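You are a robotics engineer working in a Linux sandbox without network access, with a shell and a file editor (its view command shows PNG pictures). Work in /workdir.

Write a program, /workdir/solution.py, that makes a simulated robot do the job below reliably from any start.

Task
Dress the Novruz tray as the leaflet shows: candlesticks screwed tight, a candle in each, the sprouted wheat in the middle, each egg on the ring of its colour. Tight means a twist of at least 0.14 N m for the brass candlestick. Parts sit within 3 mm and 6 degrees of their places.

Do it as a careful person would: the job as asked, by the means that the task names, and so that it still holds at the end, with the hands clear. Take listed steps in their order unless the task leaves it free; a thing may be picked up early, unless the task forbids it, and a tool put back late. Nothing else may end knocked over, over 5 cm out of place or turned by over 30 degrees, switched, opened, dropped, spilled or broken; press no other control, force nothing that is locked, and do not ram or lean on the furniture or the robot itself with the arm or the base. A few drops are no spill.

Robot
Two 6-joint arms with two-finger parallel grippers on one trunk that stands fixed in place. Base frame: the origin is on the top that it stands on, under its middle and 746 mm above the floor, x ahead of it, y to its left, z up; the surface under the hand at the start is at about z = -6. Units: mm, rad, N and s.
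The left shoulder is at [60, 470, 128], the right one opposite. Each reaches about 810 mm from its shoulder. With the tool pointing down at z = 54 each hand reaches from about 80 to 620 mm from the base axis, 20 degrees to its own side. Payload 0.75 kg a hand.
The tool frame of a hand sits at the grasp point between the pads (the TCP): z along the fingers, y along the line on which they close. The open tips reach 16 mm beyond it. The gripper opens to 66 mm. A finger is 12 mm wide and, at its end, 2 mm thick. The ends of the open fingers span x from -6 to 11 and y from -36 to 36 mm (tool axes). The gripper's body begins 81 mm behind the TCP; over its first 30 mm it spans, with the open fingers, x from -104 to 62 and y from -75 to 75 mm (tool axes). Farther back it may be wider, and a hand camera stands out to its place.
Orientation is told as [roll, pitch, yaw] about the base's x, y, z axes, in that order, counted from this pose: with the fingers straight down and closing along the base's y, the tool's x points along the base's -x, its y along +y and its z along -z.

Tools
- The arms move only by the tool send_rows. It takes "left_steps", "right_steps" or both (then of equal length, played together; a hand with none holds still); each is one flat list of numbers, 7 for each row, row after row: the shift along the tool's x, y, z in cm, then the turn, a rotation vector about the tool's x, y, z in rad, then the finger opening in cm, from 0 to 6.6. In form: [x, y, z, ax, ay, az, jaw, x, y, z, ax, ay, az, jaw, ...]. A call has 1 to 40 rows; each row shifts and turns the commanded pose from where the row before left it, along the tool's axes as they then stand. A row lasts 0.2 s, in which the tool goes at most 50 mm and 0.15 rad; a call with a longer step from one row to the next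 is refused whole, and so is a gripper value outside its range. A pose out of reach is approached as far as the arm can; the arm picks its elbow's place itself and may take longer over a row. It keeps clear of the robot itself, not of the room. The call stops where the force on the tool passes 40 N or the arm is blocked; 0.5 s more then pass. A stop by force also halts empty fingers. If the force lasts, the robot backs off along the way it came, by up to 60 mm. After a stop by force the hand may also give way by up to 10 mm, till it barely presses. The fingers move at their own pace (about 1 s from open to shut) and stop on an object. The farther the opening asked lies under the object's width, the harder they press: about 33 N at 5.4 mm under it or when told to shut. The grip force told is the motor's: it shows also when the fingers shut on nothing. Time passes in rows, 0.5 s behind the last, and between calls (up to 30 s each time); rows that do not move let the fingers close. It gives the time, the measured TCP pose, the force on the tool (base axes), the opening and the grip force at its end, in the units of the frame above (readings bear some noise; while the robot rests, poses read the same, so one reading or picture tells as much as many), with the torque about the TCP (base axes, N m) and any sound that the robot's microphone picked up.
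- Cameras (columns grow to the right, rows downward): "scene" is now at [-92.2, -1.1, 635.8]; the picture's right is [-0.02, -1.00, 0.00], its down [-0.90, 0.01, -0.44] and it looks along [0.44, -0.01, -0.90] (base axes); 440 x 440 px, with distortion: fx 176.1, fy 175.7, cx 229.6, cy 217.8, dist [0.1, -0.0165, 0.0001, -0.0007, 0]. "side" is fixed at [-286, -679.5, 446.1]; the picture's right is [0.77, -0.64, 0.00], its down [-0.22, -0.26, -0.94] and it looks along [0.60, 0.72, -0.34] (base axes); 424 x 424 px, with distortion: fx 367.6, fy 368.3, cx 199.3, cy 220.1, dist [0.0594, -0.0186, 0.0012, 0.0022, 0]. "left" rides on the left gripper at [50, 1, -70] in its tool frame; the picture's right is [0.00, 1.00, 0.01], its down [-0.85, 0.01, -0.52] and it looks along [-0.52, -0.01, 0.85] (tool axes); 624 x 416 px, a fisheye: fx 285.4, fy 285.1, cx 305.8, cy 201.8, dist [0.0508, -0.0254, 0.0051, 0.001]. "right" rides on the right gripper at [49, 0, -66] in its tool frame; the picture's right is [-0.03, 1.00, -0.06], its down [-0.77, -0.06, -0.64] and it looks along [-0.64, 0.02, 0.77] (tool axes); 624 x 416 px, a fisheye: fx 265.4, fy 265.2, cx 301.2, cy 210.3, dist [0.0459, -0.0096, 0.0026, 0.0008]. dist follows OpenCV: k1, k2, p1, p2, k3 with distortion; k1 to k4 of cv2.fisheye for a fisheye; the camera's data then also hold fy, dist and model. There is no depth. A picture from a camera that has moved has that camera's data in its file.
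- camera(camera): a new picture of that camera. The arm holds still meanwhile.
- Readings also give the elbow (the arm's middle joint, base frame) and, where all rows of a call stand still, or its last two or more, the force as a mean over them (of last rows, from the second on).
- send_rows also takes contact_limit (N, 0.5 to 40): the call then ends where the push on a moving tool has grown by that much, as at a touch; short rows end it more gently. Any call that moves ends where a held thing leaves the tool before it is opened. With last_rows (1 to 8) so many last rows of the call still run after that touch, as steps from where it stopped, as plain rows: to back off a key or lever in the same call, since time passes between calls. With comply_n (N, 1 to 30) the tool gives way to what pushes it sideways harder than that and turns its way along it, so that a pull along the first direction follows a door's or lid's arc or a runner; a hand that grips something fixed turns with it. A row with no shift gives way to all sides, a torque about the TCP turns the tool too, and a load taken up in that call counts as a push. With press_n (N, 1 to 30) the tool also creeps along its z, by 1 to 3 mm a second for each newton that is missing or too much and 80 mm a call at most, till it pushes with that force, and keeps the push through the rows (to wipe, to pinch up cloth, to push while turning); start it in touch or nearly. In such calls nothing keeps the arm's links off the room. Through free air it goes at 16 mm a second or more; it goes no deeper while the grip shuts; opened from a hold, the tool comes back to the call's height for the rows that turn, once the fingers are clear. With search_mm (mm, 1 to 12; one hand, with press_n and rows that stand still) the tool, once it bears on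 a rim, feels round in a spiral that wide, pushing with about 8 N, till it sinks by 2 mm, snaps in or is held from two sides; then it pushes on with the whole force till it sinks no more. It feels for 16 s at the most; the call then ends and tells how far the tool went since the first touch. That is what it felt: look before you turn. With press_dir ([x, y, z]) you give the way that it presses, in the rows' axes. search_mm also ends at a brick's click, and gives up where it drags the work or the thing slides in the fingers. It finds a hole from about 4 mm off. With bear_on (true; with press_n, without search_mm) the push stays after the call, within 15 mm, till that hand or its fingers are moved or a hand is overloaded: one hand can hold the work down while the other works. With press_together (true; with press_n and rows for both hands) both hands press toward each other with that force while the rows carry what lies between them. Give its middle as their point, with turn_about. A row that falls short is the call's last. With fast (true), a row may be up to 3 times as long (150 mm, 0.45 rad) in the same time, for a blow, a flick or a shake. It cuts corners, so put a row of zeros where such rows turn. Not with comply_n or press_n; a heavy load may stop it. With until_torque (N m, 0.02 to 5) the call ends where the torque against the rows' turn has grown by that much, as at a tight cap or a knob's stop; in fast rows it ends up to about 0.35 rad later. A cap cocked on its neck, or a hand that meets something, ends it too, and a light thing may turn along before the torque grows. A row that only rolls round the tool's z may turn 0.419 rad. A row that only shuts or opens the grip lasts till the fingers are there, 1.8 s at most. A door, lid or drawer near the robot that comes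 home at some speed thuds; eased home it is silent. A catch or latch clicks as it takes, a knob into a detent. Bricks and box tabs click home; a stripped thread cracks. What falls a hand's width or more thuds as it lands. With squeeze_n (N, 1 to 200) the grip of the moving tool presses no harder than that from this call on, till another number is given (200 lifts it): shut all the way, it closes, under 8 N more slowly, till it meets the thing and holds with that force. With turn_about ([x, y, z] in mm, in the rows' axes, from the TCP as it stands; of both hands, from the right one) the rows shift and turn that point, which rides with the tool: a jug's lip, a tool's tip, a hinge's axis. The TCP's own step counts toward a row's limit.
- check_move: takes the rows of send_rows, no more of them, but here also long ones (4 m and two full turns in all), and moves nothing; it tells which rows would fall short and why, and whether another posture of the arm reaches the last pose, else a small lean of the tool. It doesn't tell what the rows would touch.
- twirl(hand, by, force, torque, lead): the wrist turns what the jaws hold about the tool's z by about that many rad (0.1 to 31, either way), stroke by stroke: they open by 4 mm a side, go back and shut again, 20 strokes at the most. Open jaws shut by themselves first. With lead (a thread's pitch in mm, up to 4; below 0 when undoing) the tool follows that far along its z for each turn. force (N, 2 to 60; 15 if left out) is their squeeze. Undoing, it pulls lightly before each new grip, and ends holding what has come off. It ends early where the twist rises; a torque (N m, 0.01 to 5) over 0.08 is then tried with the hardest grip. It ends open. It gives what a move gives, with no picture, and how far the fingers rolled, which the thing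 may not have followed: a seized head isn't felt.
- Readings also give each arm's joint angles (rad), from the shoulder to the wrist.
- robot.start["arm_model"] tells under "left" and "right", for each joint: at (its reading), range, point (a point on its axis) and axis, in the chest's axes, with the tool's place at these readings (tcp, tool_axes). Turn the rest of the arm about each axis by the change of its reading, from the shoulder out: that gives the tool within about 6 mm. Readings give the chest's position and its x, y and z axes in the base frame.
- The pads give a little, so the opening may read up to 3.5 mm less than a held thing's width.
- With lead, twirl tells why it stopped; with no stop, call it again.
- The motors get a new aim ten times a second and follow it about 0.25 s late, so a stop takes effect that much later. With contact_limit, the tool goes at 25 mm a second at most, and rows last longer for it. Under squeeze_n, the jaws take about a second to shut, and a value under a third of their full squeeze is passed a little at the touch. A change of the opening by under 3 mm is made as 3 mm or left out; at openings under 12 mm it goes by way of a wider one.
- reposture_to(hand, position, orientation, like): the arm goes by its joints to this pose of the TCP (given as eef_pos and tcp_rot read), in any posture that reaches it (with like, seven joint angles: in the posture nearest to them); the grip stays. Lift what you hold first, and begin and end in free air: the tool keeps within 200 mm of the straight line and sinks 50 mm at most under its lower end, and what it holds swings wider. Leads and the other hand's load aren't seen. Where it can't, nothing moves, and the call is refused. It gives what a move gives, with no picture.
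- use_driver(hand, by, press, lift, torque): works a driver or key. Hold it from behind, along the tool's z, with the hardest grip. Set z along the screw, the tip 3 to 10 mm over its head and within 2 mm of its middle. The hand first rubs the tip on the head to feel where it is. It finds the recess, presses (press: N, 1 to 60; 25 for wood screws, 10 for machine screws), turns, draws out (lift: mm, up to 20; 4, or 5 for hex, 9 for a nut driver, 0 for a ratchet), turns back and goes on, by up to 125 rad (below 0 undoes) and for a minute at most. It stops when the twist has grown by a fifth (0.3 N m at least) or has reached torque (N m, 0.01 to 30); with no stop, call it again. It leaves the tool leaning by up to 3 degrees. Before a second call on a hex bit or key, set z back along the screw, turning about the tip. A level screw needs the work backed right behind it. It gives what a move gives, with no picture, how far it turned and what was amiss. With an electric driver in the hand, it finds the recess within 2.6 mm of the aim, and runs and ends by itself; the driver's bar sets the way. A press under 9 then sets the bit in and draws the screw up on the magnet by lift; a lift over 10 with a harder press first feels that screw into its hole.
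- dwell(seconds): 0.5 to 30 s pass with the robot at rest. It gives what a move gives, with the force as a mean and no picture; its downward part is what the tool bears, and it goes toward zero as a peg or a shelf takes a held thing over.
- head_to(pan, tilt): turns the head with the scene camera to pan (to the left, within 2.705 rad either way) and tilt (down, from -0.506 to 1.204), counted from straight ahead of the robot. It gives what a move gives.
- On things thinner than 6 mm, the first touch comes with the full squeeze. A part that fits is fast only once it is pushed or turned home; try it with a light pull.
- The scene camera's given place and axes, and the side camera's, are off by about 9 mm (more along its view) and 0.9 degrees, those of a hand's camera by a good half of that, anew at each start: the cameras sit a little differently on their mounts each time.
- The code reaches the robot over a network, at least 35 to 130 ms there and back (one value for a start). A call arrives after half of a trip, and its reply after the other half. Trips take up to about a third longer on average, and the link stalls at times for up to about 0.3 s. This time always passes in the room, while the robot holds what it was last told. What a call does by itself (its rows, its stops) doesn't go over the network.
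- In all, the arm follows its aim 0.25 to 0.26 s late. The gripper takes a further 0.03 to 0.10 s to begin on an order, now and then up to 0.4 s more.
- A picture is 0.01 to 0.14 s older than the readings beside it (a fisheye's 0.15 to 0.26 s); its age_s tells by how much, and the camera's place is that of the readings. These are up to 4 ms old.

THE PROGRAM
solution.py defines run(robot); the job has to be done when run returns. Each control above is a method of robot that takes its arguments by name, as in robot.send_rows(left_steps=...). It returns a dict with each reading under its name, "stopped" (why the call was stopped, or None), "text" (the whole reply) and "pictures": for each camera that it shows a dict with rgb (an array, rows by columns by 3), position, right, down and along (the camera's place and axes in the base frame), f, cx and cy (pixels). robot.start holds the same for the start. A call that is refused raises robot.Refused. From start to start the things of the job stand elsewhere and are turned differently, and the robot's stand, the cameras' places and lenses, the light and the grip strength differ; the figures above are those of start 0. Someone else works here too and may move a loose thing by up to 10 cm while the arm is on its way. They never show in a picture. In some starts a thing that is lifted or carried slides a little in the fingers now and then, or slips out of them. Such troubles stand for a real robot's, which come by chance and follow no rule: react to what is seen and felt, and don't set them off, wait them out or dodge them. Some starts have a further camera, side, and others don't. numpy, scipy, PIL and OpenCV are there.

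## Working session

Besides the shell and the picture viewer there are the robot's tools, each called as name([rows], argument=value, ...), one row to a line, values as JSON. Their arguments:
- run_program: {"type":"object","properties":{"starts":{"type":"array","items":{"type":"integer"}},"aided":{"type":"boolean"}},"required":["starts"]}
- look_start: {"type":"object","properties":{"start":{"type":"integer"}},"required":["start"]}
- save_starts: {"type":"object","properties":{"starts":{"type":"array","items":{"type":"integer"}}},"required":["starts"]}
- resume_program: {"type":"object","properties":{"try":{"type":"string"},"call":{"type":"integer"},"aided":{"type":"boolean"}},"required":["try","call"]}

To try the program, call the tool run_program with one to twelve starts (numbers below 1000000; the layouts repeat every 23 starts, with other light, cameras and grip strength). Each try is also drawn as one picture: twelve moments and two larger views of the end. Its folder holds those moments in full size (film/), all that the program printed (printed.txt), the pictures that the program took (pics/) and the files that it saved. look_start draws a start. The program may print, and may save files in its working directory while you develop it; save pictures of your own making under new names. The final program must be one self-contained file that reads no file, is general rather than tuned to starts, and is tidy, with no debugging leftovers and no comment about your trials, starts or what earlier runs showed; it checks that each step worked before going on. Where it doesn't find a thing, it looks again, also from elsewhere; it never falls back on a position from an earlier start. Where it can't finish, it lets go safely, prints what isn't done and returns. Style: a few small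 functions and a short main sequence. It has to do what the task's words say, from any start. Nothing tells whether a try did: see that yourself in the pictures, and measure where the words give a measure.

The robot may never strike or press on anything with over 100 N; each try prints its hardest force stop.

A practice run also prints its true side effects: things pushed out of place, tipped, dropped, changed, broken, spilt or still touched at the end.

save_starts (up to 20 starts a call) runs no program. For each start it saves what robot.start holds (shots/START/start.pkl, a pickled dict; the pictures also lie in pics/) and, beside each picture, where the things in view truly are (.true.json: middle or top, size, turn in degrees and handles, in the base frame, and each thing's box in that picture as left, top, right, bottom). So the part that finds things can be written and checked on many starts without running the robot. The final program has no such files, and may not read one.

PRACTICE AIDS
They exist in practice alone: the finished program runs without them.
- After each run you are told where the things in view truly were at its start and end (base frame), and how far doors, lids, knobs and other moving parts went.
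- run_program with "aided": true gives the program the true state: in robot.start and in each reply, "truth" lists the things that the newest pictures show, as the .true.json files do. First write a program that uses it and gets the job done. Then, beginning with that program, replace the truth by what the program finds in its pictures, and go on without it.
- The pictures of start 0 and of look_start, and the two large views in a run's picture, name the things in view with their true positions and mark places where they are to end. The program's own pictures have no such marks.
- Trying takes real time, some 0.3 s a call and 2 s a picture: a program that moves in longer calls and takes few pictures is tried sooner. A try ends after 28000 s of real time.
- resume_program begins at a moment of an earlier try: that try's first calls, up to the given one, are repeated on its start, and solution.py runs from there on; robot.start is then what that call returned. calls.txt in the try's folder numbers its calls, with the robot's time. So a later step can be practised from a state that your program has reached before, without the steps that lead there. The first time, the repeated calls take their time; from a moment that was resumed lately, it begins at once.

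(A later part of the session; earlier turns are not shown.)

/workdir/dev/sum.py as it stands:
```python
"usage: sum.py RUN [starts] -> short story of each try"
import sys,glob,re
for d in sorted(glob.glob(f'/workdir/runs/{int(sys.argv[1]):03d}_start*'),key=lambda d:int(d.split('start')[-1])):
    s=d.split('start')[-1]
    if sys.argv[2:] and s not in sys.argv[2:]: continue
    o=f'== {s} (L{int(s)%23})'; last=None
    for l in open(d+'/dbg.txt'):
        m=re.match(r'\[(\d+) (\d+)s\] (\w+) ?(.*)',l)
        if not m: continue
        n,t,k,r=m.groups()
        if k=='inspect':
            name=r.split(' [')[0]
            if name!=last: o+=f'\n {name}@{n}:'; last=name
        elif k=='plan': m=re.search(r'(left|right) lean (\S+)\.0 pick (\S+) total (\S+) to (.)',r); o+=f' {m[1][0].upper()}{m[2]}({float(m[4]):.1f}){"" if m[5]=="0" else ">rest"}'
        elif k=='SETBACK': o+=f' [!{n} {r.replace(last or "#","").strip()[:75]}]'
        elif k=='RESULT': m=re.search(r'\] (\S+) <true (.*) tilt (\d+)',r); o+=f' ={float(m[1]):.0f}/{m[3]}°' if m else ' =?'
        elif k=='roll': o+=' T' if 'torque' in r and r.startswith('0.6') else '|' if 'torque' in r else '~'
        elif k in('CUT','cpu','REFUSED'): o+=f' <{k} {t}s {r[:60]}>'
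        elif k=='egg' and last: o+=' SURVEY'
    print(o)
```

run_program(starts=[15,0,4,9,19,22], aided=true)

```text
start 15: the program ran to its end; ended at 1306 s after 710 calls; force stops 0; side effects: none; picture: runs/018_start15/film.png
truly, at the start (base frame, mm): copper novruz tray middle [266.0, 1.0, 8.0], turned -98.0 degrees; green dyed egg middle [72.0, 196.0, 18.0], turned 64.0 degrees; blue dyed egg middle [373.0, 337.0, 18.0], turned -151.0 degrees; yellow dyed egg middle [203.0, 389.0, 18.0], turned 68.0 degrees; red dyed egg middle [384.0, 152.0, 19.0], turned 144.0 degrees; red novruz candle middle [343.0, -244.0, 66.0], turned -91.0 degrees; red novruz candle middle [369.0, -279.0, 66.0], turned -14.0 degrees; pot of sprouted wheat middle [234.0, -366.0, 54.0], turned 120.0 degrees; brass candlestick middle [178.0, -200.0, 18.0], turned 102.0 degrees; brass candlestick middle [401.0, -225.0, 18.0], turned -7.0 degrees; leaflet middle [503.0, 61.0, 131.0], turned -87.0 degrees; candle board middle [295.0, -305.0, 15.0], turned -81.0 degrees; egg stand middle [231.0, 259.0, 8.0], turned -75.0 degrees; blue jeans middle [298.0, 502.0, 33.0], its own corners (two of the hem, then the upper outer ends) [[460.0, 574.0, 22.0], [313.0, 605.0, 24.0], [206.0, 592.0, 1.0], [270.0, 501.0, 5.0]], the middle of its top edge [211.0, 509.0, 0.0], 24% lying open; yellow t-shirt middle [414.0, -550.0, 34.0], its own corners (two of the hem, then the upper outer ends) [[410.0, -469.0, 0.0], [436.0, -542.0, 0.0], [318.0, -576.0, 0.0], [480.0, -482.0, 1.0]], the middle of its top edge [371.0, -646.0, 0.0], 17% lying open
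truly, at the end (base frame, mm): copper novruz tray middle [263.0, 2.0, 8.0], turned -98.0 degrees; green dyed egg middle [327.0, -55.0, 35.0], turned -158.0 degrees; blue dyed egg middle [340.0, 39.0, 35.0], turned -128.0 degrees; yellow dyed egg middle [186.0, -36.0, 36.0], turned -24.0 degrees; red dyed egg middle [199.0, 58.0, 35.0], turned -129.0 degrees; red novruz candle middle [251.0, -89.0, 101.0], turned -70.0 degrees; red novruz candle middle [276.0, 92.0, 101.0], turned -32.0 degrees; pot of sprouted wheat middle [263.0, 1.0, 54.0], turned 132.0 degrees; brass candlestick middle [276.0, 92.0, 35.0], turned 172.0 degrees; brass candlestick middle [251.0, -89.0, 35.0], turned 87.0 degrees; blue jeans middle [297.0, 502.0, 34.0], its own corners (two of the hem, then the upper outer ends) [[459.0, 570.0, 28.0], [313.0, 605.0, 25.0], [205.0, 592.0, 1.0], [270.0, 501.0, 5.0]], the middle of its top edge [210.0, 509.0, 0.0], 24% lying open; candle board middle [293.0, -306.0, 15.0], turned -81.0 degrees; egg stand middle [228.0, 260.0, 8.0], turned -75.0 degrees; leaflet middle [504.0, 61.0, 131.0], turned -87.0 degrees

start 0: the program ran to its end; ended at 1285 s after 741 calls; force stops 0; side effects: none; picture: runs/018_start0/film.png
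truly, at the start (base frame, mm): copper novruz tray middle [317.0, -15.0, 4.0], turned -93.0 degrees; green dyed egg middle [375.0, 382.0, 16.0], turned 86.0 degrees; blue dyed egg middle [486.0, 238.0, 16.0], turned -142.0 degrees; yellow dyed egg middle [271.0, 152.0, 16.0], turned -87.0 degrees; red dyed egg middle [228.0, 331.0, 24.0], turned -118.0 degrees; red novruz candle middle [366.0, -251.0, 68.0], turned -176.0 degrees; red novruz candle middle [400.0, -307.0, 68.0], turned 104.0 degrees; pot of sprouted wheat middle [359.0, -399.0, 54.0], turned 2.0 degrees; brass candlestick middle [308.0, -233.0, 23.0], turned -143.0 degrees; brass candlestick middle [278.0, -351.0, 23.0], turned -14.0 degrees; egg stand middle [309.0, 261.0, 4.0], turned -93.0 degrees; candle board middle [337.0, -307.0, 12.0], turned -85.0 degrees; leaflet middle [588.0, 3.0, 126.0], turned -91.0 degrees; blue jeans middle [380.0, 513.0, 28.0], its own corners (two of the hem, then the upper outer ends) [[546.0, 578.0, 17.0], [400.0, 615.0, 20.0], [293.0, 608.0, -4.0], [352.0, 514.0, 0.0]], the middle of its top edge [293.0, 524.0, -5.0], 24% lying open
truly, at the end (base frame, mm): copper novruz tray middle [315.0, -15.0, 4.0], turned -93.0 degrees; green dyed egg middle [390.0, -72.0, 35.0], turned -17.0 degrees; blue dyed egg middle [396.0, 33.0, 34.0], turned -123.0 degrees; yellow dyed egg middle [233.0, -63.0, 34.0], turned -153.0 degrees; red dyed egg middle [239.0, 41.0, 34.0], turned -179.0 degrees; red novruz candle middle [320.0, 85.0, 107.0], turned -84.0 degrees; red novruz candle middle [309.0, -116.0, 107.0], turned 139.0 degrees; pot of sprouted wheat middle [314.0, -16.0, 54.0], turned 35.0 degrees; brass candlestick middle [320.0, 85.0, 34.0], turned 9.0 degrees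; brass candlestick middle [309.0, -116.0, 34.0], turned 128.0 degrees; blue jeans middle [380.0, 511.0, 25.0], its own corners (two of the hem, then the upper outer ends) [[546.0, 579.0, 14.0], [400.0, 614.0, 20.0], [292.0, 608.0, -4.0], [353.0, 514.0, 0.0]], the middle of its top edge [294.0, 524.0, -5.0], 24% lying open; egg stand middle [309.0, 261.0, 4.0], turned -93.0 degrees; candle board middle [337.0, -307.0, 12.0], turned -86.0 degrees; leaflet middle [588.0, 3.0, 126.0], turned -91.0 degrees

start 4: the program ran to its end; ended at 1332 s after 755 calls; force stops 0; side effects: none; picture: runs/018_start4/film.png
truly, at the start (base frame, mm): copper novruz tray middle [227.0, 12.0, 8.0], turned 163.0 degrees; green dyed egg middle [238.0, 382.0, 18.0], turned 157.0 degrees; blue dyed egg middle [373.0, 336.0, 35.0], turned -174.0 degrees; yellow dyed egg middle [298.0, 260.0, 35.0], turned 12.0 degrees; red dyed egg middle [359.0, 224.0, 27.0], turned 154.0 degrees; red novruz candle middle [321.0, -192.0, 65.0], turned 106.0 degrees; red novruz candle middle [313.0, -248.0, 65.0], turned -34.0 degrees; pot of sprouted wheat middle [61.0, -254.0, 23.0], turned 67.0 degrees; brass candlestick middle [234.0, -314.0, 25.0], turned 161.0 degrees; brass candlestick middle [333.0, -349.0, 17.0], turned 26.0 degrees; leaflet middle [516.0, -78.0, 131.0], turned -89.0 degrees; candle board middle [257.0, -234.0, 14.0], turned -99.0 degrees; egg stand middle [336.0, 298.0, 8.0], turned -90.0 degrees; yellow t-shirt middle [311.0, -505.0, 34.0], its own corners (two of the hem, then the upper outer ends) [[324.0, -425.0, 0.0], [335.0, -503.0, 0.0], [212.0, -511.0, -1.0], [390.0, -453.0, 1.0]], the middle of its top edge [249.0, -591.0, 0.0], 17%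 lying open
truly, at the end (base frame, mm): copper novruz tray middle [223.0, 16.0, 8.0], turned 156.0 degrees; green dyed egg middle [151.0, -29.0, 34.0], turned 6.0 degrees; blue dyed egg middle [237.0, -68.0, 35.0], turned -98.0 degrees; yellow dyed egg middle [209.0, 101.0, 35.0], turned -23.0 degrees; red dyed egg middle [295.0, 61.0, 35.0], turned 140.0 degrees; red novruz candle middle [141.0, 53.0, 100.0], turned 131.0 degrees; red novruz candle middle [311.0, -249.0, 65.0], turned -34.0 degrees; pot of sprouted wheat middle [223.0, 17.0, 53.0], turned 12.0 degrees; brass candlestick middle [141.0, 53.0, 35.0], turned -164.0 degrees; brass candlestick middle [306.0, -21.0, 35.0], turned 25.0 degrees; blue jeans middle [419.0, 547.0, 33.0], its own corners (two of the hem, then the upper outer ends) [[593.0, 583.0, 22.0], [455.0, 645.0, 24.0], [349.0, 655.0, 1.0], [392.0, 553.0, 5.0]], the middle of its top edge [336.0, 572.0, 0.0], 24% lying open; egg stand middle [336.0, 301.0, 8.0], turned -89.0 degrees; candle board middle [256.0, -236.0, 14.0], turned -99.0 degrees; leaflet middle [516.0, -78.0, 131.0], turned -89.0 degrees

start 9: the program ran to its end; ended at 1304 s after 706 calls; force stops 0; side effects: none; picture: runs/018_start9/film.png
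truly, at the start (base frame, mm): copper novruz tray middle [316.0, 18.0, 9.0], turned 159.0 degrees; green dyed egg middle [233.0, 476.0, 21.0], turned -62.0 degrees; blue dyed egg middle [279.0, 294.0, 30.0], turned -86.0 degrees; yellow dyed egg middle [562.0, 333.0, 21.0], turned 143.0 degrees; red dyed egg middle [416.0, 213.0, 30.0], turned -158.0 degrees; red novruz candle middle [383.0, -239.0, 74.0], turned -164.0 degrees; red novruz candle middle [366.0, -300.0, 74.0], turned -20.0 degrees; pot of sprouted wheat middle [208.0, -346.0, 60.0], turned 50.0 degrees; brass candlestick middle [320.0, -231.0, 29.0], turned -13.0 degrees; brass candlestick middle [322.0, -374.0, 29.0], turned -174.0 degrees; egg stand middle [355.0, 299.0, 9.0], turned -92.0 degrees; candle board middle [306.0, -279.0, 17.0], turned -105.0 degrees; leaflet middle [608.0, 84.0, 131.0], turned -99.0 degrees
truly, at the end (base frame, mm): copper novruz tray middle [315.0, 15.0, 9.0], turned 158.0 degrees; green dyed egg middle [237.0, -38.0, 39.0], turned 38.0 degrees; blue dyed egg middle [334.0, -77.0, 39.0], turned -52.0 degrees; yellow dyed egg middle [296.0, 108.0, 39.0], turned 98.0 degrees; red dyed egg middle [393.0, 69.0, 39.0], turned 68.0 degrees; red novruz candle middle [382.0, -240.0, 74.0], turned -164.0 degrees; red novruz candle middle [221.0, 53.0, 113.0], turned 29.0 degrees; pot of sprouted wheat middle [315.0, 15.0, 60.0], turned -143.0 degrees; brass candlestick middle [409.0, -22.0, 39.0], turned 96.0 degrees; brass candlestick middle [221.0, 53.0, 39.0], turned 60.0 degrees; blue jeans middle [477.0, 520.0, 33.0], its own corners (two of the hem, then the upper outer ends) [[650.0, 555.0, 23.0], [513.0, 617.0, 25.0], [407.0, 628.0, 1.0], [450.0, 525.0, 5.0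]], the middle of its top edge [393.0, 545.0, 0.0], 24% lying open; egg stand middle [354.0, 300.0, 9.0], turned -92.0 degrees; candle board middle [306.0, -279.0, 17.0], turned -105.0 degrees; leaflet middle [619.0, 73.0, 131.0], turned -102.0 degrees

start 19: the program ran to its end; ended at 1331 s after 707 calls; force stops 0; side effects: none; picture: runs/018_start19/film.png
truly, at the start (base frame, mm): copper novruz tray middle [323.0, 72.0, 4.0], turned -72.0 degrees; green dyed egg middle [516.0, 308.0, 14.0], turned 2.0 degrees; blue dyed egg middle [129.0, 287.0, 14.0], turned -3.0 degrees; yellow dyed egg middle [298.0, 430.0, 15.0], turned 123.0 degrees; red dyed egg middle [338.0, 220.0, 14.0], turned -101.0 degrees; red novruz candle middle [398.0, -136.0, 62.0], turned 115.0 degrees; red novruz candle middle [406.0, -192.0, 62.0], turned -105.0 degrees; pot of sprouted wheat middle [342.0, -385.0, 19.0], turned 4.0 degrees; brass candlestick middle [351.0, -184.0, 21.0], turned -82.0 degrees; brass candlestick middle [238.0, -118.0, 14.0], turned 147.0 degrees; candle board middle [349.0, -196.0, 10.0], turned -82.0 degrees; egg stand middle [301.0, 331.0, 4.0], turned -82.0 degrees; leaflet middle [574.0, 2.0, 127.0], turned -85.0 degrees; yellow t-shirt middle [461.0, -463.0, 30.0], its own corners (two of the hem, then the upper outer ends) [[459.0, -382.0, -4.0], [484.0, -456.0, -4.0], [365.0, -488.0, -5.0], [529.0, -396.0, -3.0]], the middle of its top edge [417.0, -559.0, -4.0], 17% lying open; blue jeans middle [364.0, 590.0, 28.0], its own corners (two of the hem, then the upper outer ends) [[528.0, 659.0, 18.0], [381.0, 693.0, 20.0], [275.0, 682.0, -3.0], [337.0, 590.0, 1.0]], the middle of its top edge [277.0, 599.0, -4.0], 24%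 lying open
truly, at the end (base frame, mm): copper novruz tray middle [319.0, 66.0, 4.0], turned -76.0 degrees; green dyed egg middle [399.0, 37.0, 31.0], turned -58.0 degrees; blue dyed egg middle [377.0, 129.0, 31.0], turned 160.0 degrees; yellow dyed egg middle [260.0, 4.0, 29.0], turned -166.0 degrees; red dyed egg middle [239.0, 96.0, 30.0], turned -16.0 degrees; red novruz candle middle [298.0, 155.0, 97.0], turned 65.0 degrees; red novruz candle middle [404.0, -193.0, 62.0], turned -105.0 degrees; pot of sprouted wheat middle [319.0, 66.0, 49.0], turned 147.0 degrees; brass candlestick middle [298.0, 155.0, 31.0], turned -111.0 degrees; brass candlestick middle [340.0, -22.0, 31.0], turned -178.0 degrees; egg stand middle [299.0, 330.0, 4.0], turned -83.0 degrees; yellow t-shirt middle [461.0, -463.0, 29.0], its own corners (two of the hem, then the upper outer ends) [[459.0, -382.0, -4.0], [484.0, -456.0, -4.0], [365.0, -488.0, -5.0], [529.0, -396.0, -3.0]], the middle of its top edge [417.0, -559.0, -4.0], 17% lying open; leaflet middle [574.0, 2.0, 127.0], turned -85.0 degrees; candle board middle [347.0, -197.0, 10.0], turned -81.0 degrees; spool of red ribbon middle [636.0, -534.0, 31.0], turned -57.0 degrees; tin of metal polish middle [645.0, -385.0, 25.0], turned -78.0 degrees

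start 22: the program ran to its end; ended at 1316 s after 722 calls; force stops 0; side effects: none; picture: runs/018_start22/film.png
truly, at the start (base frame, mm): copper novruz tray middle [240.0, -8.0, 2.0], turned -109.0 degrees; green dyed egg middle [362.0, 155.0, 13.0], turned -105.0 degrees; blue dyed egg middle [272.0, 270.0, 20.0], turned -7.0 degrees; yellow dyed egg middle [222.0, 424.0, 13.0], turned 104.0 degrees; red dyed egg middle [170.0, 160.0, 13.0], turned -123.0 degrees; red novruz candle middle [335.0, -223.0, 62.0], turned -178.0 degrees; red novruz candle middle [347.0, -281.0, 62.0], turned 6.0 degrees; pot of sprouted wheat middle [309.0, -466.0, 20.0], turned 11.0 degrees; brass candlestick middle [381.0, -319.0, 20.0], turned 101.0 degrees; brass candlestick middle [235.0, -346.0, 20.0], turned 101.0 degrees; leaflet middle [536.0, 61.0, 125.0], turned -95.0 degrees; candle board middle [288.0, -288.0, 9.0], turned -78.0 degrees; egg stand middle [263.0, 273.0, 2.0], turned -97.0 degrees; yellow t-shirt middle [375.0, -543.0, 26.0], its own corners (two of the hem, then the upper outer ends) [[379.0, -459.0, -6.0], [398.0, -535.0, -7.0], [277.0, -557.0, -7.0], [447.0, -479.0, -5.0]], the middle of its top edge [324.0, -632.0, -6.0], 17% lying open; tin of metal polish middle [632.0, -450.0, 20.0], turned -99.0 degrees; blue jeans middle [362.0, 518.0, 26.0], its own corners (two of the hem, then the upper outer ends) [[531.0, 574.0, 16.0], [387.0, 619.0, 18.0], [280.0, 617.0, -6.0], [335.0, 520.0, -1.0]], the middle of its top edge [276.0, 533.0, -6.0], 24% lying open
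truly, at the end (base frame, mm): copper novruz tray middle [238.0, -6.0, 2.0], turned -107.0 degrees; green dyed egg middle [293.0, -75.0, 30.0], turned -17.0 degrees; blue dyed egg middle [323.0, 19.0, 30.0], turned -19.0 degrees; yellow dyed egg middle [152.0, -31.0, 30.0], turned -168.0 degrees; red dyed egg middle [182.0, 62.0, 29.0], turned 163.0 degrees; red novruz candle middle [266.0, 84.0, 98.0], turned -94.0 degrees; red novruz candle middle [346.0, -282.0, 62.0], turned 6.0 degrees; pot of sprouted wheat middle [238.0, -6.0, 49.0], turned -6.0 degrees; brass candlestick middle [266.0, 83.0, 30.0], turned -98.0 degrees; brass candlestick middle [210.0, -96.0, 30.0], turned -175.0 degrees; blue jeans middle [362.0, 518.0, 27.0], its own corners (two of the hem, then the upper outer ends) [[529.0, 572.0, 18.0], [387.0, 619.0, 18.0], [280.0, 617.0, -5.0], [335.0, 520.0, -2.0]], the middle of its top edge [276.0, 533.0, -6.0], 24% lying open; egg stand middle [263.0, 275.0, 2.0], turned -97.0 degrees; leaflet middle [536.0, 61.0, 125.0], turned -95.0 degrees; candle board middle [288.0, -289.0, 9.0], turned -78.0 degrees
```

```bash
cd /workdir; python3 dev/sum.py 18
```

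```text
== 0 (L0)
 candlestick@81: R-45(1.8) =0/0°~~~~| T =0/0° R-36(0.6) =1/0°~~~~| T =0/0°
 sprouted wheat@314: R-9(0.0) [!319 the pose is out of reach] R-9(0.1) [!350 it does not show between the fingers] R-9(0.1) [!363 it has been moved] R-18(0.1) [!377 the pose is out of reach] R-27(0.3) =1/0°
 green egg@430: L-54(1.9) =4/4°
 yellow egg@471: L-45(3.9) =1/0°
 blue egg@509: L-99(3.7)>rest L-54(1.4) =0/0°
 red egg@585: L-45(0.5) =0/1°
 candle@625: R-27(0.1) [!646 the tray is not where it was] R-27(0.2) =0/0° R-9(0.0) =0/0° <cpu 1285s 94.39 MB 371>
== 4 (L4)
 candlestick@75: R-63(1.5) =0/0°~~~ [!142 it has come off its stud] =1/0°~|| T =1/0° R90(3.1)>rest R-45(0.3) =1/0°~~|| [!313 it has come off its stud] =0/0°| T =1/0°
 sprouted wheat@351: R-54(1.8) =1/0°
 blue egg@387: L0(0.6) =16/15° R-9(0.8) =3/3°
 green egg@454: L117(6.0)>rest R-54(1.9) [!508 right hand out of reach, approached as far as the arm can] R-63(2.8) =18/19° L-9(0.5) =1/0°
 red egg@591: L108(3.6)>rest L-63(1.0) =1/0°
 yellow egg@663: L-9(0.2) =9/7° L-9(0.2) =4/5°
 candle@729: R-9(0.0) <CUT 1332s > <cpu 1332s 120.95 MB 371>
== 9 (L9)
 candlestick@73: R-36(0.8) =1/0°~~~| T =0/0° R-36(0.2) =1/0°~~~| T =0/0°
 sprouted wheat@275: R-27(0.4) [!283 stopped in row 5 (right hand): the arm was blocked; the commanded pose is n] R-36(0.6) =3/0° L-9(0.0) =1/0°
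 blue egg@376: L-54(2.1) =11/11° R-9(0.4) =4/5°
 green egg@446: L135(3.9)>rest L-54(1.5) [!510 left hand out of reach, approached as far as the arm can] =73/73° R-63(2.0) =1/1°
 red egg@558: L-45(0.5) =2/1°
 yellow egg@594: L-54(0.8) =1/0°
 candle@629: R-18(0.1) =0/0° <CUT 1304s > <cpu 1304s 94.4 MB 373>
== 15 (L15)
 candlestick@68: R54(2.6) =0/0°~~~| [!139 it has come off its stud] =0/0°|~| T =0/0° R-90(3.9)>rest R-36(0.3) [!241 it is not held as meant] R-63(1.0) =0/0°~~~| T =1/0°
 sprouted wheat@351: R-27(0.3) =1/0°
 green egg@390: L-63(3.6)>rest R-45(1.0) =3/4°
 yellow egg@449: L126(4.2)>rest L-63(1.7) =0/1°
 blue egg@512: L-63(2.7)>rest L-9(0.3) =16/17° L-9(0.5) =1/0°
 red egg@604: L-63(3.0) =4/3°
 candle@640: R-18(0.1) =0/0° R-9(0.0) =0/0° <cpu 1306s 106.77 MB 372>
== 19 (L19)
 candlestick@72: R-45(1.5) =1/0°~~~| T =0/0° R-63(0.8) =0/0°~~ [!226 it has come off its stud] =0/0°~| T =2/0°
 sprouted wheat@278: R-54(0.7) =1/0°
 yellow egg@317: L-36(0.5) =11/166° R-9(0.5) =1/180°
 green egg@382: L-63(2.8)>rest L-9(0.4) =14/14° L-9(0.6) =4/5°
 red egg@495: L-63(4.4) =2/0°
 blue egg@532: L126(3.5)>rest L-63(1.0) =2/2°
 candle@597: R-36(0.2) [!617 the tray is not where it was] R-36(0.3) [!641 the tray is not where it was] R-36(0.5) [!667 the tray is not where it was] L-45(0.9) <CUT 1331s > <cpu 1331s 103.24 MB 372>
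== 22 (L22)
 candlestick@73: R-63(0.9) =0/0°~~~| T =0/0° R-63(1.5) =0/0°~~~| T =0/0°
 sprouted wheat@266: R-99(3.3)>rest R-54(0.7) [!311 stopped in row 6 (right hand): the held thing left the tool; the commanded ] R-90(3.1)>rest R-54(0.7) =0/0°
 green egg@384: L99(3.9)>rest L-54(1.9) =2/2°
 yellow egg@453: L-63(3.6)>rest L-18(0.7) =2/4°
 blue egg@522: L45(3.0) =12/12° L-9(0.7) =3/4°
 red egg@590: L-99(3.4)>rest L-63(1.1) =7/10° L-9(0.3) =2/0°
 candle@684: R-18(0.1) <CUT 1316s > <cpu 1316s 98.36 MB 372>
```

```bash
cd /workdir && wc -l src/*.py && cat dev/build.sh && cat src/10_geometry.py src/20_shapes.py
```

```text
   98 src/10_geometry.py
  123 src/20_shapes.py
  251 src/30_views.py
  208 src/40_arm.py
   77 src/45_moving.py
   45 src/50_calib.py
  229 src/60_table.py
   92 src/70_plan.py
  173 src/80_hands.py
   65 src/90_main.py
 1361 total
#!/bin/bash
# usage: build.sh [experiment.py]  -> dev build with recorder; build.sh final -> clean
cd /workdir; cat src/*.py > dev/sol.py
if [ "$1" = final ]; then cp dev/sol.py solution.py; else cat dev/sol.py ${1:+dev/$1} dev/rec.py > solution.py; fi
python3 -m py_compile solution.py
import collections
import copy
import functools
import itertools
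import operator

import cv2
import numpy as np
from scipy import ndimage
from scipy.optimize import least_squares
from scipy.spatial import cKDTree
from scipy.spatial.transform import Rotation

# ---------------------------------------------------------------- geometry

X, Y, Z = np.eye(3)
DOWN = np.diag([-1.0, 1.0, -1.0])


class Setback(Exception):
    """A step did not work out; the caller looks again and retries."""


def norm(v):
    return np.linalg.norm(v, axis=-1)


def unit(v):
    return v / (norm(v)[..., None] + 1e-12)


def angle(a, b):
    return np.arctan2(norm(np.cross(a, b)), np.sum(a * b, -1))


def level(heading):
    return np.stack([np.cos(heading), np.sin(heading), 0 * heading], -1)


def around(count):
    return np.arange(count) * 2 * np.pi / count


def rot(vector):
    return Rotation.from_rotvec(vector).as_matrix()


def rotvec(R):
    return Rotation.from_matrix(R).as_rotvec()


def swing(a, b):
    """The smallest rotation that takes direction a to direction b."""
    return rot(unit(np.cross(a, b) + 1e-9 * X) * angle(a, b)[..., None])


def pose(R, p):
    p = np.asarray(p, float)
    T = np.zeros(np.broadcast_shapes(R.shape[:-2], p.shape[:-1]) + (4, 4))
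    T[..., :3, :3], T[..., :3, 3], T[..., 3, 3] = R, p, 1
    return T


def shift(v):
    return pose(np.eye(3), v)


def nudge(x):
    """The pose of a rotation vector in degrees and a shift."""
    return pose(rot(np.radians(x[:3])), x[3:6])


def apply(T, points):
    return points @ np.swapaxes(T[..., :3, :3], -1, -2) + (T[..., None, :3, 3] if T.ndim > 2 else T[:3, 3])


def grid(*axes):
    return np.stack(np.meshgrid(*axes, indexing="ij"), -1).reshape(-1, len(axes)).astype(float)


def blend(at, marks, values):
    return np.stack([np.interp(at, marks, column) for column in np.transpose(values)], -1)


def size(T):
    return norm(T[:3, 0])


def rigid(T):
    return pose(T[:3, :3] / size(T), T[:3, 3])


def tilt(T):
    return np.degrees(angle(T[:3, 2], Z))


inv = np.linalg.inv



# ---------------------------------------------------------------- shapes


def trace(line, step):
    """Evenly spaced points and tangents along a polyline."""
    line = np.array(line, float)
    run = np.r_[0, np.cumsum(norm(np.diff(line, axis=0)))]
    at = np.arange(step / 2, run[-1], step)
    return blend(at, run, line), unit(np.diff(line, axis=0))[np.searchsorted(run, at) - 1]


def revolve(points, count):
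    return (points[:, None, :1] * level(around(count)) + points[:, None, 1:] * Z).reshape(-1, 3)


def circles(rims, density=1.3):
    return np.vstack([np.zeros((0, 3))] + [revolve(np.array([rim]), int(12 + density * rim[0])) for rim in rims])


class Shape:
    """A body of revolution at nominal size: its (radius, height) profile, sharp rims and painted stripes."""

    def __init__(self, profile, rims=(), at=(0, 0, 0), limbs=(-99, 99), stripes=()):
        self.profile, self.at = np.array(profile, float), np.array(at, float)
        self.radius, self.top = self.profile.max(0)
        self.foot = self.profile[:, 1].min()
        points, tangents = trace(profile, 1.2)
        side = (abs(tangents[:, 0]) < 0.9999) & (points[:, 1] > limbs[0]) & (points[:, 1] < limbs[1])
        self.skin, self.normals = revolve(points[side], 64), revolve(tangents[side, ::-1] * [1, -1], 64)
        index = np.arange(len(self.skin)).reshape(-1, 64)
        pairs = np.r_[np.c_[index.ravel(), np.roll(index, 1, 1).ravel()], np.c_[index[:-1].ravel(), index[1:].ravel()]]
        self.pairs = pairs[angle(*self.normals[pairs.T]) < 0.3].T
        self.cloud, self.rims, self.stripes = circles(trace(profile, 3)[0]) + at, circles(rims), circles(stripes, 7)
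        self.section = np.zeros((int((self.top - self.foot + 3) * 5), int((self.radius + 2) * 5)), np.uint8)
        cv2.fillPoly(self.section, [np.int32(np.round((self.profile - [0, self.foot - 1]) * 5))], 1)
        self.section = cv2.erode(self.section, np.ones((5, 5))) > 0

    def hides(self, points, eye, depth):
        """Whether the body lies within depth in front of each point, as seen from eye."""
        ray = points[:, None] + unit(eye - points)[:, None] * np.arange(0.8, depth, 0.9)[:, None]
        row = np.clip((ray[..., 2] - self.foot + 1) * 5 + 0.5, 0, len(self.section) - 1)
        column = np.minimum(np.hypot(ray[..., 0], ray[..., 1]) * 5 + 0.5, self.section.shape[1] - 1)
        return self.section[row.astype(int), column.astype(int)].any(1)

    def edges(self, eye):
        """Points and tangents of the edges that show from eye, and which of them lie on stripes."""
        eye = eye - self.at
        facing = np.sum((eye - self.skin) * self.normals, 1)
        a, b = self.pairs[:, facing[self.pairs].prod(0) < 0]
        limb = self.skin[a] + (self.skin[b] - self.skin[a]) * (facing[a] / (facing[a] - facing[b]))[:, None]
        stripes = self.stripes[angle(self.stripes * [1, 1, 0.6], eye - self.stripes) < 1.25]
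        points = np.vstack([stripes, self.rims, limb])
        tangents = np.vstack([np.cross(Z, stripes), np.cross(Z, self.rims), np.cross(eye - limb, self.normals[a])])
        shown = ~self.hides(points, eye, min(4 * (self.top - self.foot), 50))
        return points[shown] + self.at, unit(tangents[shown]), np.flatnonzero(shown) < len(stripes)


class Panel:
    """A flat rectangle, given by a corner and its two sides."""

    def __init__(self, corner, first, second, shows=True):
        corners = corner + np.array([(0, 0), (1, 0), (1, 1), (0, 1), (0, 0)]) @ [first, second]
        self.points, self.tangents = (part[:len(part) * shows] for part in trace(corners, norm(np.array(first)) / 40))
        self.cloud = corner + grid(*[np.linspace(0, 1, int(norm(np.array(side)) / 3)) for side in (first, second)]) @ [first, second]

    def edges(self, eye):
        return self.points, self.tangents, np.zeros(len(self.points), bool)


class Model:
    """What a thing looks like.

    rests: the ways it rests, as (tilt in degrees, height of its origin). weights: how much lightness, the two
    colour axes and saturation tell of its edges. plain: the height below which it lacks its colour.
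    """

    def __init__(self, parts, rests=(), weights=(0.7, 1, 1, 0), plain=-999):
        self.parts, self.rests, self.weights, self.plain = parts, rests, weights, plain
        self.cloud = np.vstack([part.cloud for part in parts])

    def edges(self, eye):
        return map(np.concatenate, zip(*[part.edges(eye) for part in self.parts]))


def tube(inner, outer, foot, top, at, rims=()):
    profile = [(inner, foot), (outer, foot), (outer, top), (inner, top), (inner, foot)]
    return Shape(profile, [*profile[2:4], *rims], at, (0, 0))


def egg_profile():
    t = np.linspace(np.pi, 0, 41)
    radius = np.sin(t) * (1 - 0.1 * np.cos(t))
    return np.c_[22 * radius / radius.max(), 28 * np.cos(t)]


TRAY_FLOOR, TRAY_RADIUS, STUD_SEAT, STUD_TOP, RING_TOP, EGG_SEAT = 8.2, 135.0, 11.0, 19.5, 20.0, 19.2
THREAD, TIGHT = 4.0, 0.21
RINGS = {"green": (50, 75, 0), "blue": (-50, 75, 0), "red": (-50, -75, 0), "yellow": (50, -75, 0)}
STUDS = [(96, 0, 0), (-96, 0, 0)]
FLANGE = [(16.7, 8.6), (21.8, 8.6), (21.8, RING_TOP), (16.7, RING_TOP), (16.7, 8.6)]
STUD = [(0, STUD_SEAT), (2.8, STUD_SEAT), (2.8, STUD_TOP), (0, STUD_TOP)]
TRAY_OUTLINE = Model([Shape(FLANGE, [(28.9, 8.6)], at, (0, 0)) for at in RINGS.values()]
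                     + [Shape(STUD, [(14.8, STUD_SEAT)], at, (0, 0)) for at in STUDS], (), (0.35, 1, 1, 0))
TRAY = Model([tube(16.7, 21.8, 8.6, RING_TOP, at, [(28.9, 8.6), (21.8, 8.6), (16.7, 9)]) for at in RINGS.values()]
             + [Shape(STUD, [(14.8, STUD_SEAT), STUD[2]], at, (0, 0)) for at in STUDS]
             + [tube(26.3, 29.9, TRAY_FLOOR, 17.7, (0, 0, 0)),
                Shape([(0, 0), (120, 0), (TRAY_RADIUS, 17), (120, TRAY_FLOOR), (0, TRAY_FLOOR)], limbs=(0, 0))])
NESTS = grid([-40, 40], [-40, 40], [0])
HOLDERS = [(-55, 60, 0), (5, 60, 0)]
STAND = Model([Panel((-85, -85, 0), 170 * X, 170 * Y)] + [tube(16.7, 23, 0, 12, at) for at in NESTS], [(0, 8)])
BOARD = Model([Panel((-95, -95, 0), 190 * X, 190 * Y)] + [tube(11.5, 19, 0, 26, at) for at in HOLDERS], [(0, 8)])
LEAFLET = Model([Panel((0, -210, 0), 420 * Y, (-141, 0, -265)), Panel((0, -210, 0), 420 * Y, (52, 0, -265), False)], [(0, 265)])
EGG = Model([Shape(egg_profile(), stripes=[(21.9, -7.3), (21.4, 4.9)])], [(92, 25), (45, 39), (0, 39)], (0.2, 1, 1, 0.3))
BRASS = np.array([(0, -27.5), (15.8, -27.5), (15.8, -23.6), (6.4, -15.3), (9.3, -9.6), (6.7, -4.7), (13.8, 1.7), (20.9, 2.3),
                  (20.9, 4.4), (14.1, 4.4), (14.1, 25.2), (15.05, 27.4), (11.15, 27.4), (10.2, 26.3), (10.2, 6.3), (0, 6.3)])
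STICK = Model([Shape(BRASS, BRASS[[1, 2, 7, 8, 11, 12, 13, 14]])], [(81, 19), (65, 19), (96, 19), (0, 32)], (0.5, 0.3, 0.3, 1))
POT = Model([Shape([(0, -50), (25, -50), (25.1, -38.7), (28.2, -29.8), (27.6, -8.2), (22.4, -8.2), (21.9, 10.2), (21.5, 20.7),
                    (27, 52), (0, 52)], [(25, -50), (27.6, -8.2), (21.9, 10.2), (21.5, 20.7)], limbs=(-50, -8.2))],
            [(90, 28), (0, 56)], (0.6, 1, 1, 0.1), -8)
CANDLE = Model([Shape([(0, -62.8), (7.5, -62.8), (9.7, -60), (9.7, 25), (9.6, 38), (8.1, 56.3), (1.7, 65.7), (0, 65.7)],
                      [(9.7, -60)], limbs=(-60, 99))], [(0, 71), (90, 14)], (0.2, 1, 1, 0.3))
```

```bash
cd /workdir && cat src/30_views.py
```

```text
# ---------------------------------------------------------------- pictures

# Hue, its tolerance and the least saturation.
HUES = {"red": (357, 15, 0.2), "yellow": (48, 13, 0.4), "green": (130, 40, 0.15), "blue": (228, 24, 0.25),
        "brass": (35, 11, 0.48), "grass": (110, 45, 0.15)}
# How far a fit may turn (degrees) and shift a model.
LOOSE, UPRIGHT, FLAT = (10, 10, 0.001, 5, 5, 5), (0.02, 0.02, 0.001, 5, 5, 3), (0.001, 0.001, 3, 10, 10, 0.02)
SNUG, SLIGHT = (0.5, 0.5, 0.001, 2, 2, 2), (0.05, 0.05, 0.1, 0.7, 0.7, 0.5)
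SECOND = operator.itemgetter(1)


def sample(image, uv):
    if not uv.size:
        return np.zeros(uv.shape[:2] + image.shape[2:])
    uv = np.float32(uv)
    return cv2.remap(image, uv[..., 0], uv[..., 1], cv2.INTER_LINEAR)


def hsv(rgb):
    return cv2.split(cv2.cvtColor(np.float32(rgb) / 255, cv2.COLOR_RGB2HSV))


class View:
    """A picture with its lens and the pose of its camera."""

    def __init__(self, picture):
        self.lens, self.rgb = picture, cv2.GaussianBlur(np.uint8(picture["rgb"]), (0, 0), 0.6)
        axes = np.array([picture[name] for name in ("right", "down", "along")]).T
        self.pose = pose(Rotation.from_matrix(axes).as_matrix(), picture["position"])
        lab = cv2.GaussianBlur(cv2.cvtColor(np.float32(picture["rgb"]) / 255, cv2.COLOR_RGB2Lab), (0, 0), 0.6)
        _, s, v = hsv(self.rgb)
        self.channels = np.dstack([lab, 100 * s * v / (v + 0.03)])
        row, column = np.indices(v.shape) - (np.reshape(v.shape, (2, 1, 1)) - 1) / 2
        self.clear = np.float32(np.minimum(row.max() - abs(row), column.max() - np.hypot(column, row * self.fisheye)) - 1)

    @property
    def fisheye(self):
        return self.lens["model"] == "fisheye"

    def project(self, points, camera=None):
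        x, y, z = np.moveaxis(apply(inv(self.pose if camera is None else camera), points), -1, 0)
        k = self.lens["dist"]
        if self.fisheye:
            r = np.hypot(x, y) + 1e-9
            t = np.arctan2(r, z)
            gain = t * np.polyval([*k[3::-1], 1], np.minimum(t * t, 2)) / r
            u, v = x * gain, y * gain
        else:
            x, y = x / np.maximum(z, 1), y / np.maximum(z, 1)
            r = np.minimum(x * x + y * y, 4)
            gain = np.polyval([k[4], k[1], k[0], 1], r)
            u = x * gain + 2 * k[2] * x * y + k[3] * (r + 2 * x * x)
            v = y * gain + 2 * k[3] * x * y + k[2] * (r + 2 * y * y)
        return np.stack([self.lens["f"] * u + self.lens["cx"], self.lens["fy"] * v + self.lens["cy"]], -1)

    def tint(self, colour, uv):
        """How much the picture has the named colour at these pixels, from 0 to 1."""
        hue, width, pale = HUES[colour]
        h, s, v = hsv(sample(self.rgb, uv))
        off = np.square(((h - hue + 540) % 360 - 180) / width)
        return np.exp(-np.minimum(off * off, 30)) * np.clip((s - pale) / 0.25, 0, 1) * np.clip((v * s - 0.04) / 0.04, 0, 1)

    def without(self, clouds):
        """The same view, blind where the clouds of points stand in it."""
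        view, shown = copy.copy(self), np.uint8(self.clear > 0)
        for cloud in clouds:
            cv2.fillConvexPoly(shown, cv2.convexHull(np.int32(self.project(cloud))), 0)
        view.clear = cv2.distanceTransform(shown, cv2.DIST_L2, 3)
        return view

    def match(self, model, T, reach, slip=0):
        """Pair the edge points of a model at T with the picture's edges up to reach pixels away."""
        points, tangents, striped = model.edges(apply(inv(T), self.pose[:3, 3]))
        uv = self.project(apply(T, points))
        along = unit(self.project(apply(T, points + 0.1 * tangents)) - uv)
        uv, across = uv + slip, along[:, ::-1] * [1, -1]
        steps = np.arange(-reach - 2.5, reach + 2.6, 0.5)
        line = uv[:, None] + steps[:, None] * across[:, None]
        colours = sum(sample(self.channels, line + side * along[:, None]) for side in (-1.2, 0, 1.2)) / 3
        white = colours[..., 0] - norm(colours[..., 1:])
        strength = np.where(striped[:, None], white[:, 3:-3] - (white[:, 6:] + white[:, :-6]) / 2,
                            norm((colours[:, 4:-2] - colours[:, 2:-4]) * model.weights))
        before, here, after, steps = strength[:, :-2], strength[:, 1:-1], strength[:, 2:], steps[4:-4]
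        peak = (here >= before) & (here > after) & (here > np.maximum(2, 0.3 * here.max(1, keepdims=True)))
        merit = np.sqrt(peak * abs(here)) * np.exp(-0.75 * (steps / reach) ** 2)
        offsets = steps + 0.25 * (before - after) / np.minimum(before - 2 * here + after, -1e-6)
        offset = np.take_along_axis(offsets, merit.argmax(1)[:, None], 1)
        shown = sample(self.clear, uv[None])[0] > reach + 1.5
        keep = shown & peak.any(1)
        return Match(self, points[keep], (uv + offset * across)[keep], across[keep], shown.sum(), len(shown))


class Match:
    """Model points with the picture edges they belong to."""

    def __init__(self, view, points, targets, across, shown, total):
        self.view, self.points, self.targets, self.across = view, points, targets, across
        self.shown, self.total = shown, total

    def misses(self, T, camera=None):
        return np.sum((self.view.project(apply(T, self.points), camera) - self.targets) * self.across, 1)


def solve(misses, x, spread, noise, rounds, trust=0.1):
    """Robust Gauss-Newton steps on pixel misses, with x expected within spread of zero."""
    for _ in range(rounds):
        miss = misses(x)
        slope = np.array([misses(x + step) - miss for step in np.diag(spread) * 1e-3]).T * 1e3
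        step = np.zeros(len(x))
        for _ in range(3):
            weighted = slope.T * (trust / (noise ** 2 + (miss + slope @ step) ** 2))
            step = -np.linalg.solve(weighted @ slope + np.eye(len(x)), weighted @ miss + x / spread)
        x = x + step * spread
    return x


def fit(model, T, views, reaches, spread):
    """Move a model from T onto the edges in the views; gives its pose and the share of its edges found.

    Each of several views may be shifted by a pixel or two, since its camera's pose is not exact.
    """
    spread = np.r_[spread, [0.12 if len(views) > 1 else 0.001] * 2 * len(views)]
    x = np.zeros(len(spread))
    for reach in reaches:
        matches = [view.match(model, T @ nudge(x), reach, slip) for view, slip in zip(views, x[6:].reshape(-1, 2))]

        def misses(x):
            moved = T @ nudge(x)
            return np.concatenate([m.misses(moved) + m.across @ slip for m, slip in zip(matches, x[6:].reshape(-1, 2))])

        x = solve(misses, x, spread, reach / 5, 1, 1.0)
    fit.slip = x[6:]
    expected = max(sum(match.shown for match in matches), min(0.5 * matches[0].total, 100), 1)
    return T @ nudge(x), np.sum(abs(misses(x)) < 0.8) / expected


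def evidence(views, colour, xs, ys, z):
    """Maps of the level plane at height z, averaged over the views: edges by doubled direction, and a colour."""
    total, weight = 0, 0.1
    points = grid(xs, ys, [z]).reshape(len(xs), len(ys), 3)
    for view in views:
        uv = view.project(points)
        shades = sample(view.channels, uv) * np.float32([0.5, 0.7, 0.7, 0.7])
        slope = cv2.Sobel(shades, -1, 0, 1) + 1j * cv2.Sobel(shades, -1, 1, 0)
        edge = np.sum(slope ** 2, -1) / (np.sum(abs(slope) ** 2, -1) + 300)
        tint = view.tint(colour, uv) if colour else 0 * edge.real
        share = (sample(view.clear, uv) > 3) * unit(view.pose[:3, 3] - points)[..., 2].clip(0) ** (4 if len(views) > 1 else 0)
        total, weight = total + share * np.array([edge.real, edge.imag, tint]), weight + share
    return np.float32(total / weight)


def broad(image, cell):
    """What is left of a map without the patches that are small enough to be things of the job."""
    return cv2.morphologyEx(image, cv2.MORPH_OPEN, cv2.getStructuringElement(cv2.MORPH_ELLIPSE, (int(38 / cell) * 2 + 1,) * 2))


def stencil(model, R, cell):
    """What a model turned by R should look like in the evidence maps."""
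    points, tangents, striped = model.edges(inv(R) @ (400 * Z))
    points, tangents, cloud = points @ R.T, unit(tangents @ R.T), model.cloud @ R.T
    near = abs(points[:, 2]) < 25
    half = int(abs(cloud[:, :2]).max() / cell) + 6
    edge, body = np.zeros((2 * half + 1,) * 2, complex), np.zeros((2 * half + 1,) * 2, bool)
    np.add.at(edge, tuple(np.int32(points[near, :2].T / cell + half + 0.5)), -(tangents[near] @ [1, 1j, 0]) ** 2)
    body[tuple(np.int32(cloud[model.cloud[:, 2] > model.plain, :2].T / cell + half + 0.5))] = True
    edge, body = ndimage.gaussian_filter(edge, 0.8) / max(near.sum(), 1), ndimage.binary_closing(body, iterations=2)
    beside = ndimage.binary_dilation(body, iterations=5) & ~ndimage.binary_dilation(body, iterations=2)
    return np.float32([edge.real, edge.imag, body / body.sum() - 0.7 * beside / beside.sum()])


def spot(model, colour, views, floor, extent, headings, cell):
    """Scored poses of a model that rests within extent of the origin of floor, whose scale it takes; best first."""
    xs, ys = (np.arange(m - e, m + e, cell) for m, e in zip(floor[:2, 3], extent))
    found, maps = [], {}
    for lean, height in model.rests:
        z = floor[2, 3] + size(floor) * height
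        if z not in maps:
            maps[z] = evidence(views, colour, xs, ys, z)
            maps[z][2] -= broad(maps[z][2], cell)
        for heading in headings[:None if lean or len(model.parts) > 1 else 1]:
            R = size(floor) * rot(heading * Z) @ rot(np.radians(lean) * Y)
            score = sum(cv2.filter2D(m, -1, k, borderType=cv2.BORDER_CONSTANT) for m, k in zip(maps[z], stencil(model, R, cell)))
            peaks = (score == cv2.dilate(score, np.ones((9, 9)))) & (score > max(0.5 * score.max(), 0.02))
            found += [(score[i, j], pose(R, [xs[i], ys[j], z])) for i, j in np.argwhere(peaks)]
    return sorted(found, key=lambda entry: -entry[0])


def distinct(found, places, turns):
    """The best few turns at each of the best few places among scored poses."""
    groups = []
    for score, T in found:
        group = next((group for group in groups if norm(group[0][1][:2, 3] - T[:2, 3]) < 22), [])
        if not group and len(groups) < places:
            groups.append(group)
        if len(group) < turns and all(norm(T[:3, 2] - other[:3, 2]) + norm(T[:3, 1] - other[:3, 1]) > 0.6 for _, other in group):
            group.append((score, T))
    return groups


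def best_views(views, point, count):
    """The views that show a point best: near, from above and clear of the fingers."""
    def worth(view):
        ray = view.pose[:3, 3] - point
        return min(sample(view.clear, view.project(point)[None, None]).item(), 25) * ray[2] / norm(ray) ** 2

    return sorted(views, key=worth, reverse=True)[:count]


def tinted(model, colour, T, views):
    """How much of a model at T has its colour in the views."""
    points = apply(T, 0.7 * model.cloud[model.cloud[:, 2] > model.plain][::7])
    shown = [sample(view.clear, view.project(points)[None]) > 2 for view in views]
    tints = [view.tint(colour, view.project(points)[None]) for view in views]
    return np.sum(np.multiply(shown, tints)) / (np.sum(shown) + 1)


def polish(model, T, views, reaches=(11, 8, 6, 4, 3, 2, 2)):
    """Fit a model closely, also from leaning starts, lest it stays on the wrong rim or stripe."""
    T, support = fit(model, T, views, reaches, SNUG)
    while support < 0.85:
        leans = [0 * Z, *13 * level(around(5)), *26 * level(around(7))]
        other, better = max((fit(model, T @ nudge([*lean, 0, 0, 0]), views, reaches, LOOSE) for lean in leans), key=SECOND)
        if better < support + 0.06:
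            break
        T, support = other, better
    return T, support


def spot_tray(view, middle, extent, scales=np.arange(0.85, 1.16, 0.05)):
    """A rough pose of the tray, scale included, from the pattern of its coloured rings."""
    xs, ys = (np.arange(m - extent, m + extent, 3.0) for m in middle[:2])
    r = norm(grid(*[np.arange(-42, 43, 3)] * 2)).reshape(29, 29)
    ring, beside = (r > 16) & (r < 28), (r < 11) | ((r > 33) & (r < 42))
    kernel = ring / ring.sum() - beside / beside.sum()
    uv = view.project(grid(xs, ys, [middle[2] + 14])).reshape(len(xs), len(ys), 2)
    maps = [cv2.filter2D(view.tint(colour, uv), -1, kernel) for colour in RINGS]
    best = (-1, None)
    for scale, heading in itertools.product(scales, around(120)):
        R = scale * rot(heading * Z)
        score = sum(np.roll(m, -np.int32(np.round((R @ at)[:2] / 3)), (0, 1)) for m, at in zip(maps, RINGS.values()))
        i, j = np.unravel_index(score.argmax(), score.shape)
        if score[i, j] > best[0]:
            best = (score[i, j], pose(R, [xs[i], ys[j], middle[2]]))
    return best[1]


def fit_tray(views, T, spread=(5, 5, 5, 20, 20, 20)):
    T, _ = fit(TRAY_OUTLINE, T, views, (10, 8, 6, 4), spread)
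    return fit(TRAY, T, views, (4, 3, 2, 1.5), spread)
```

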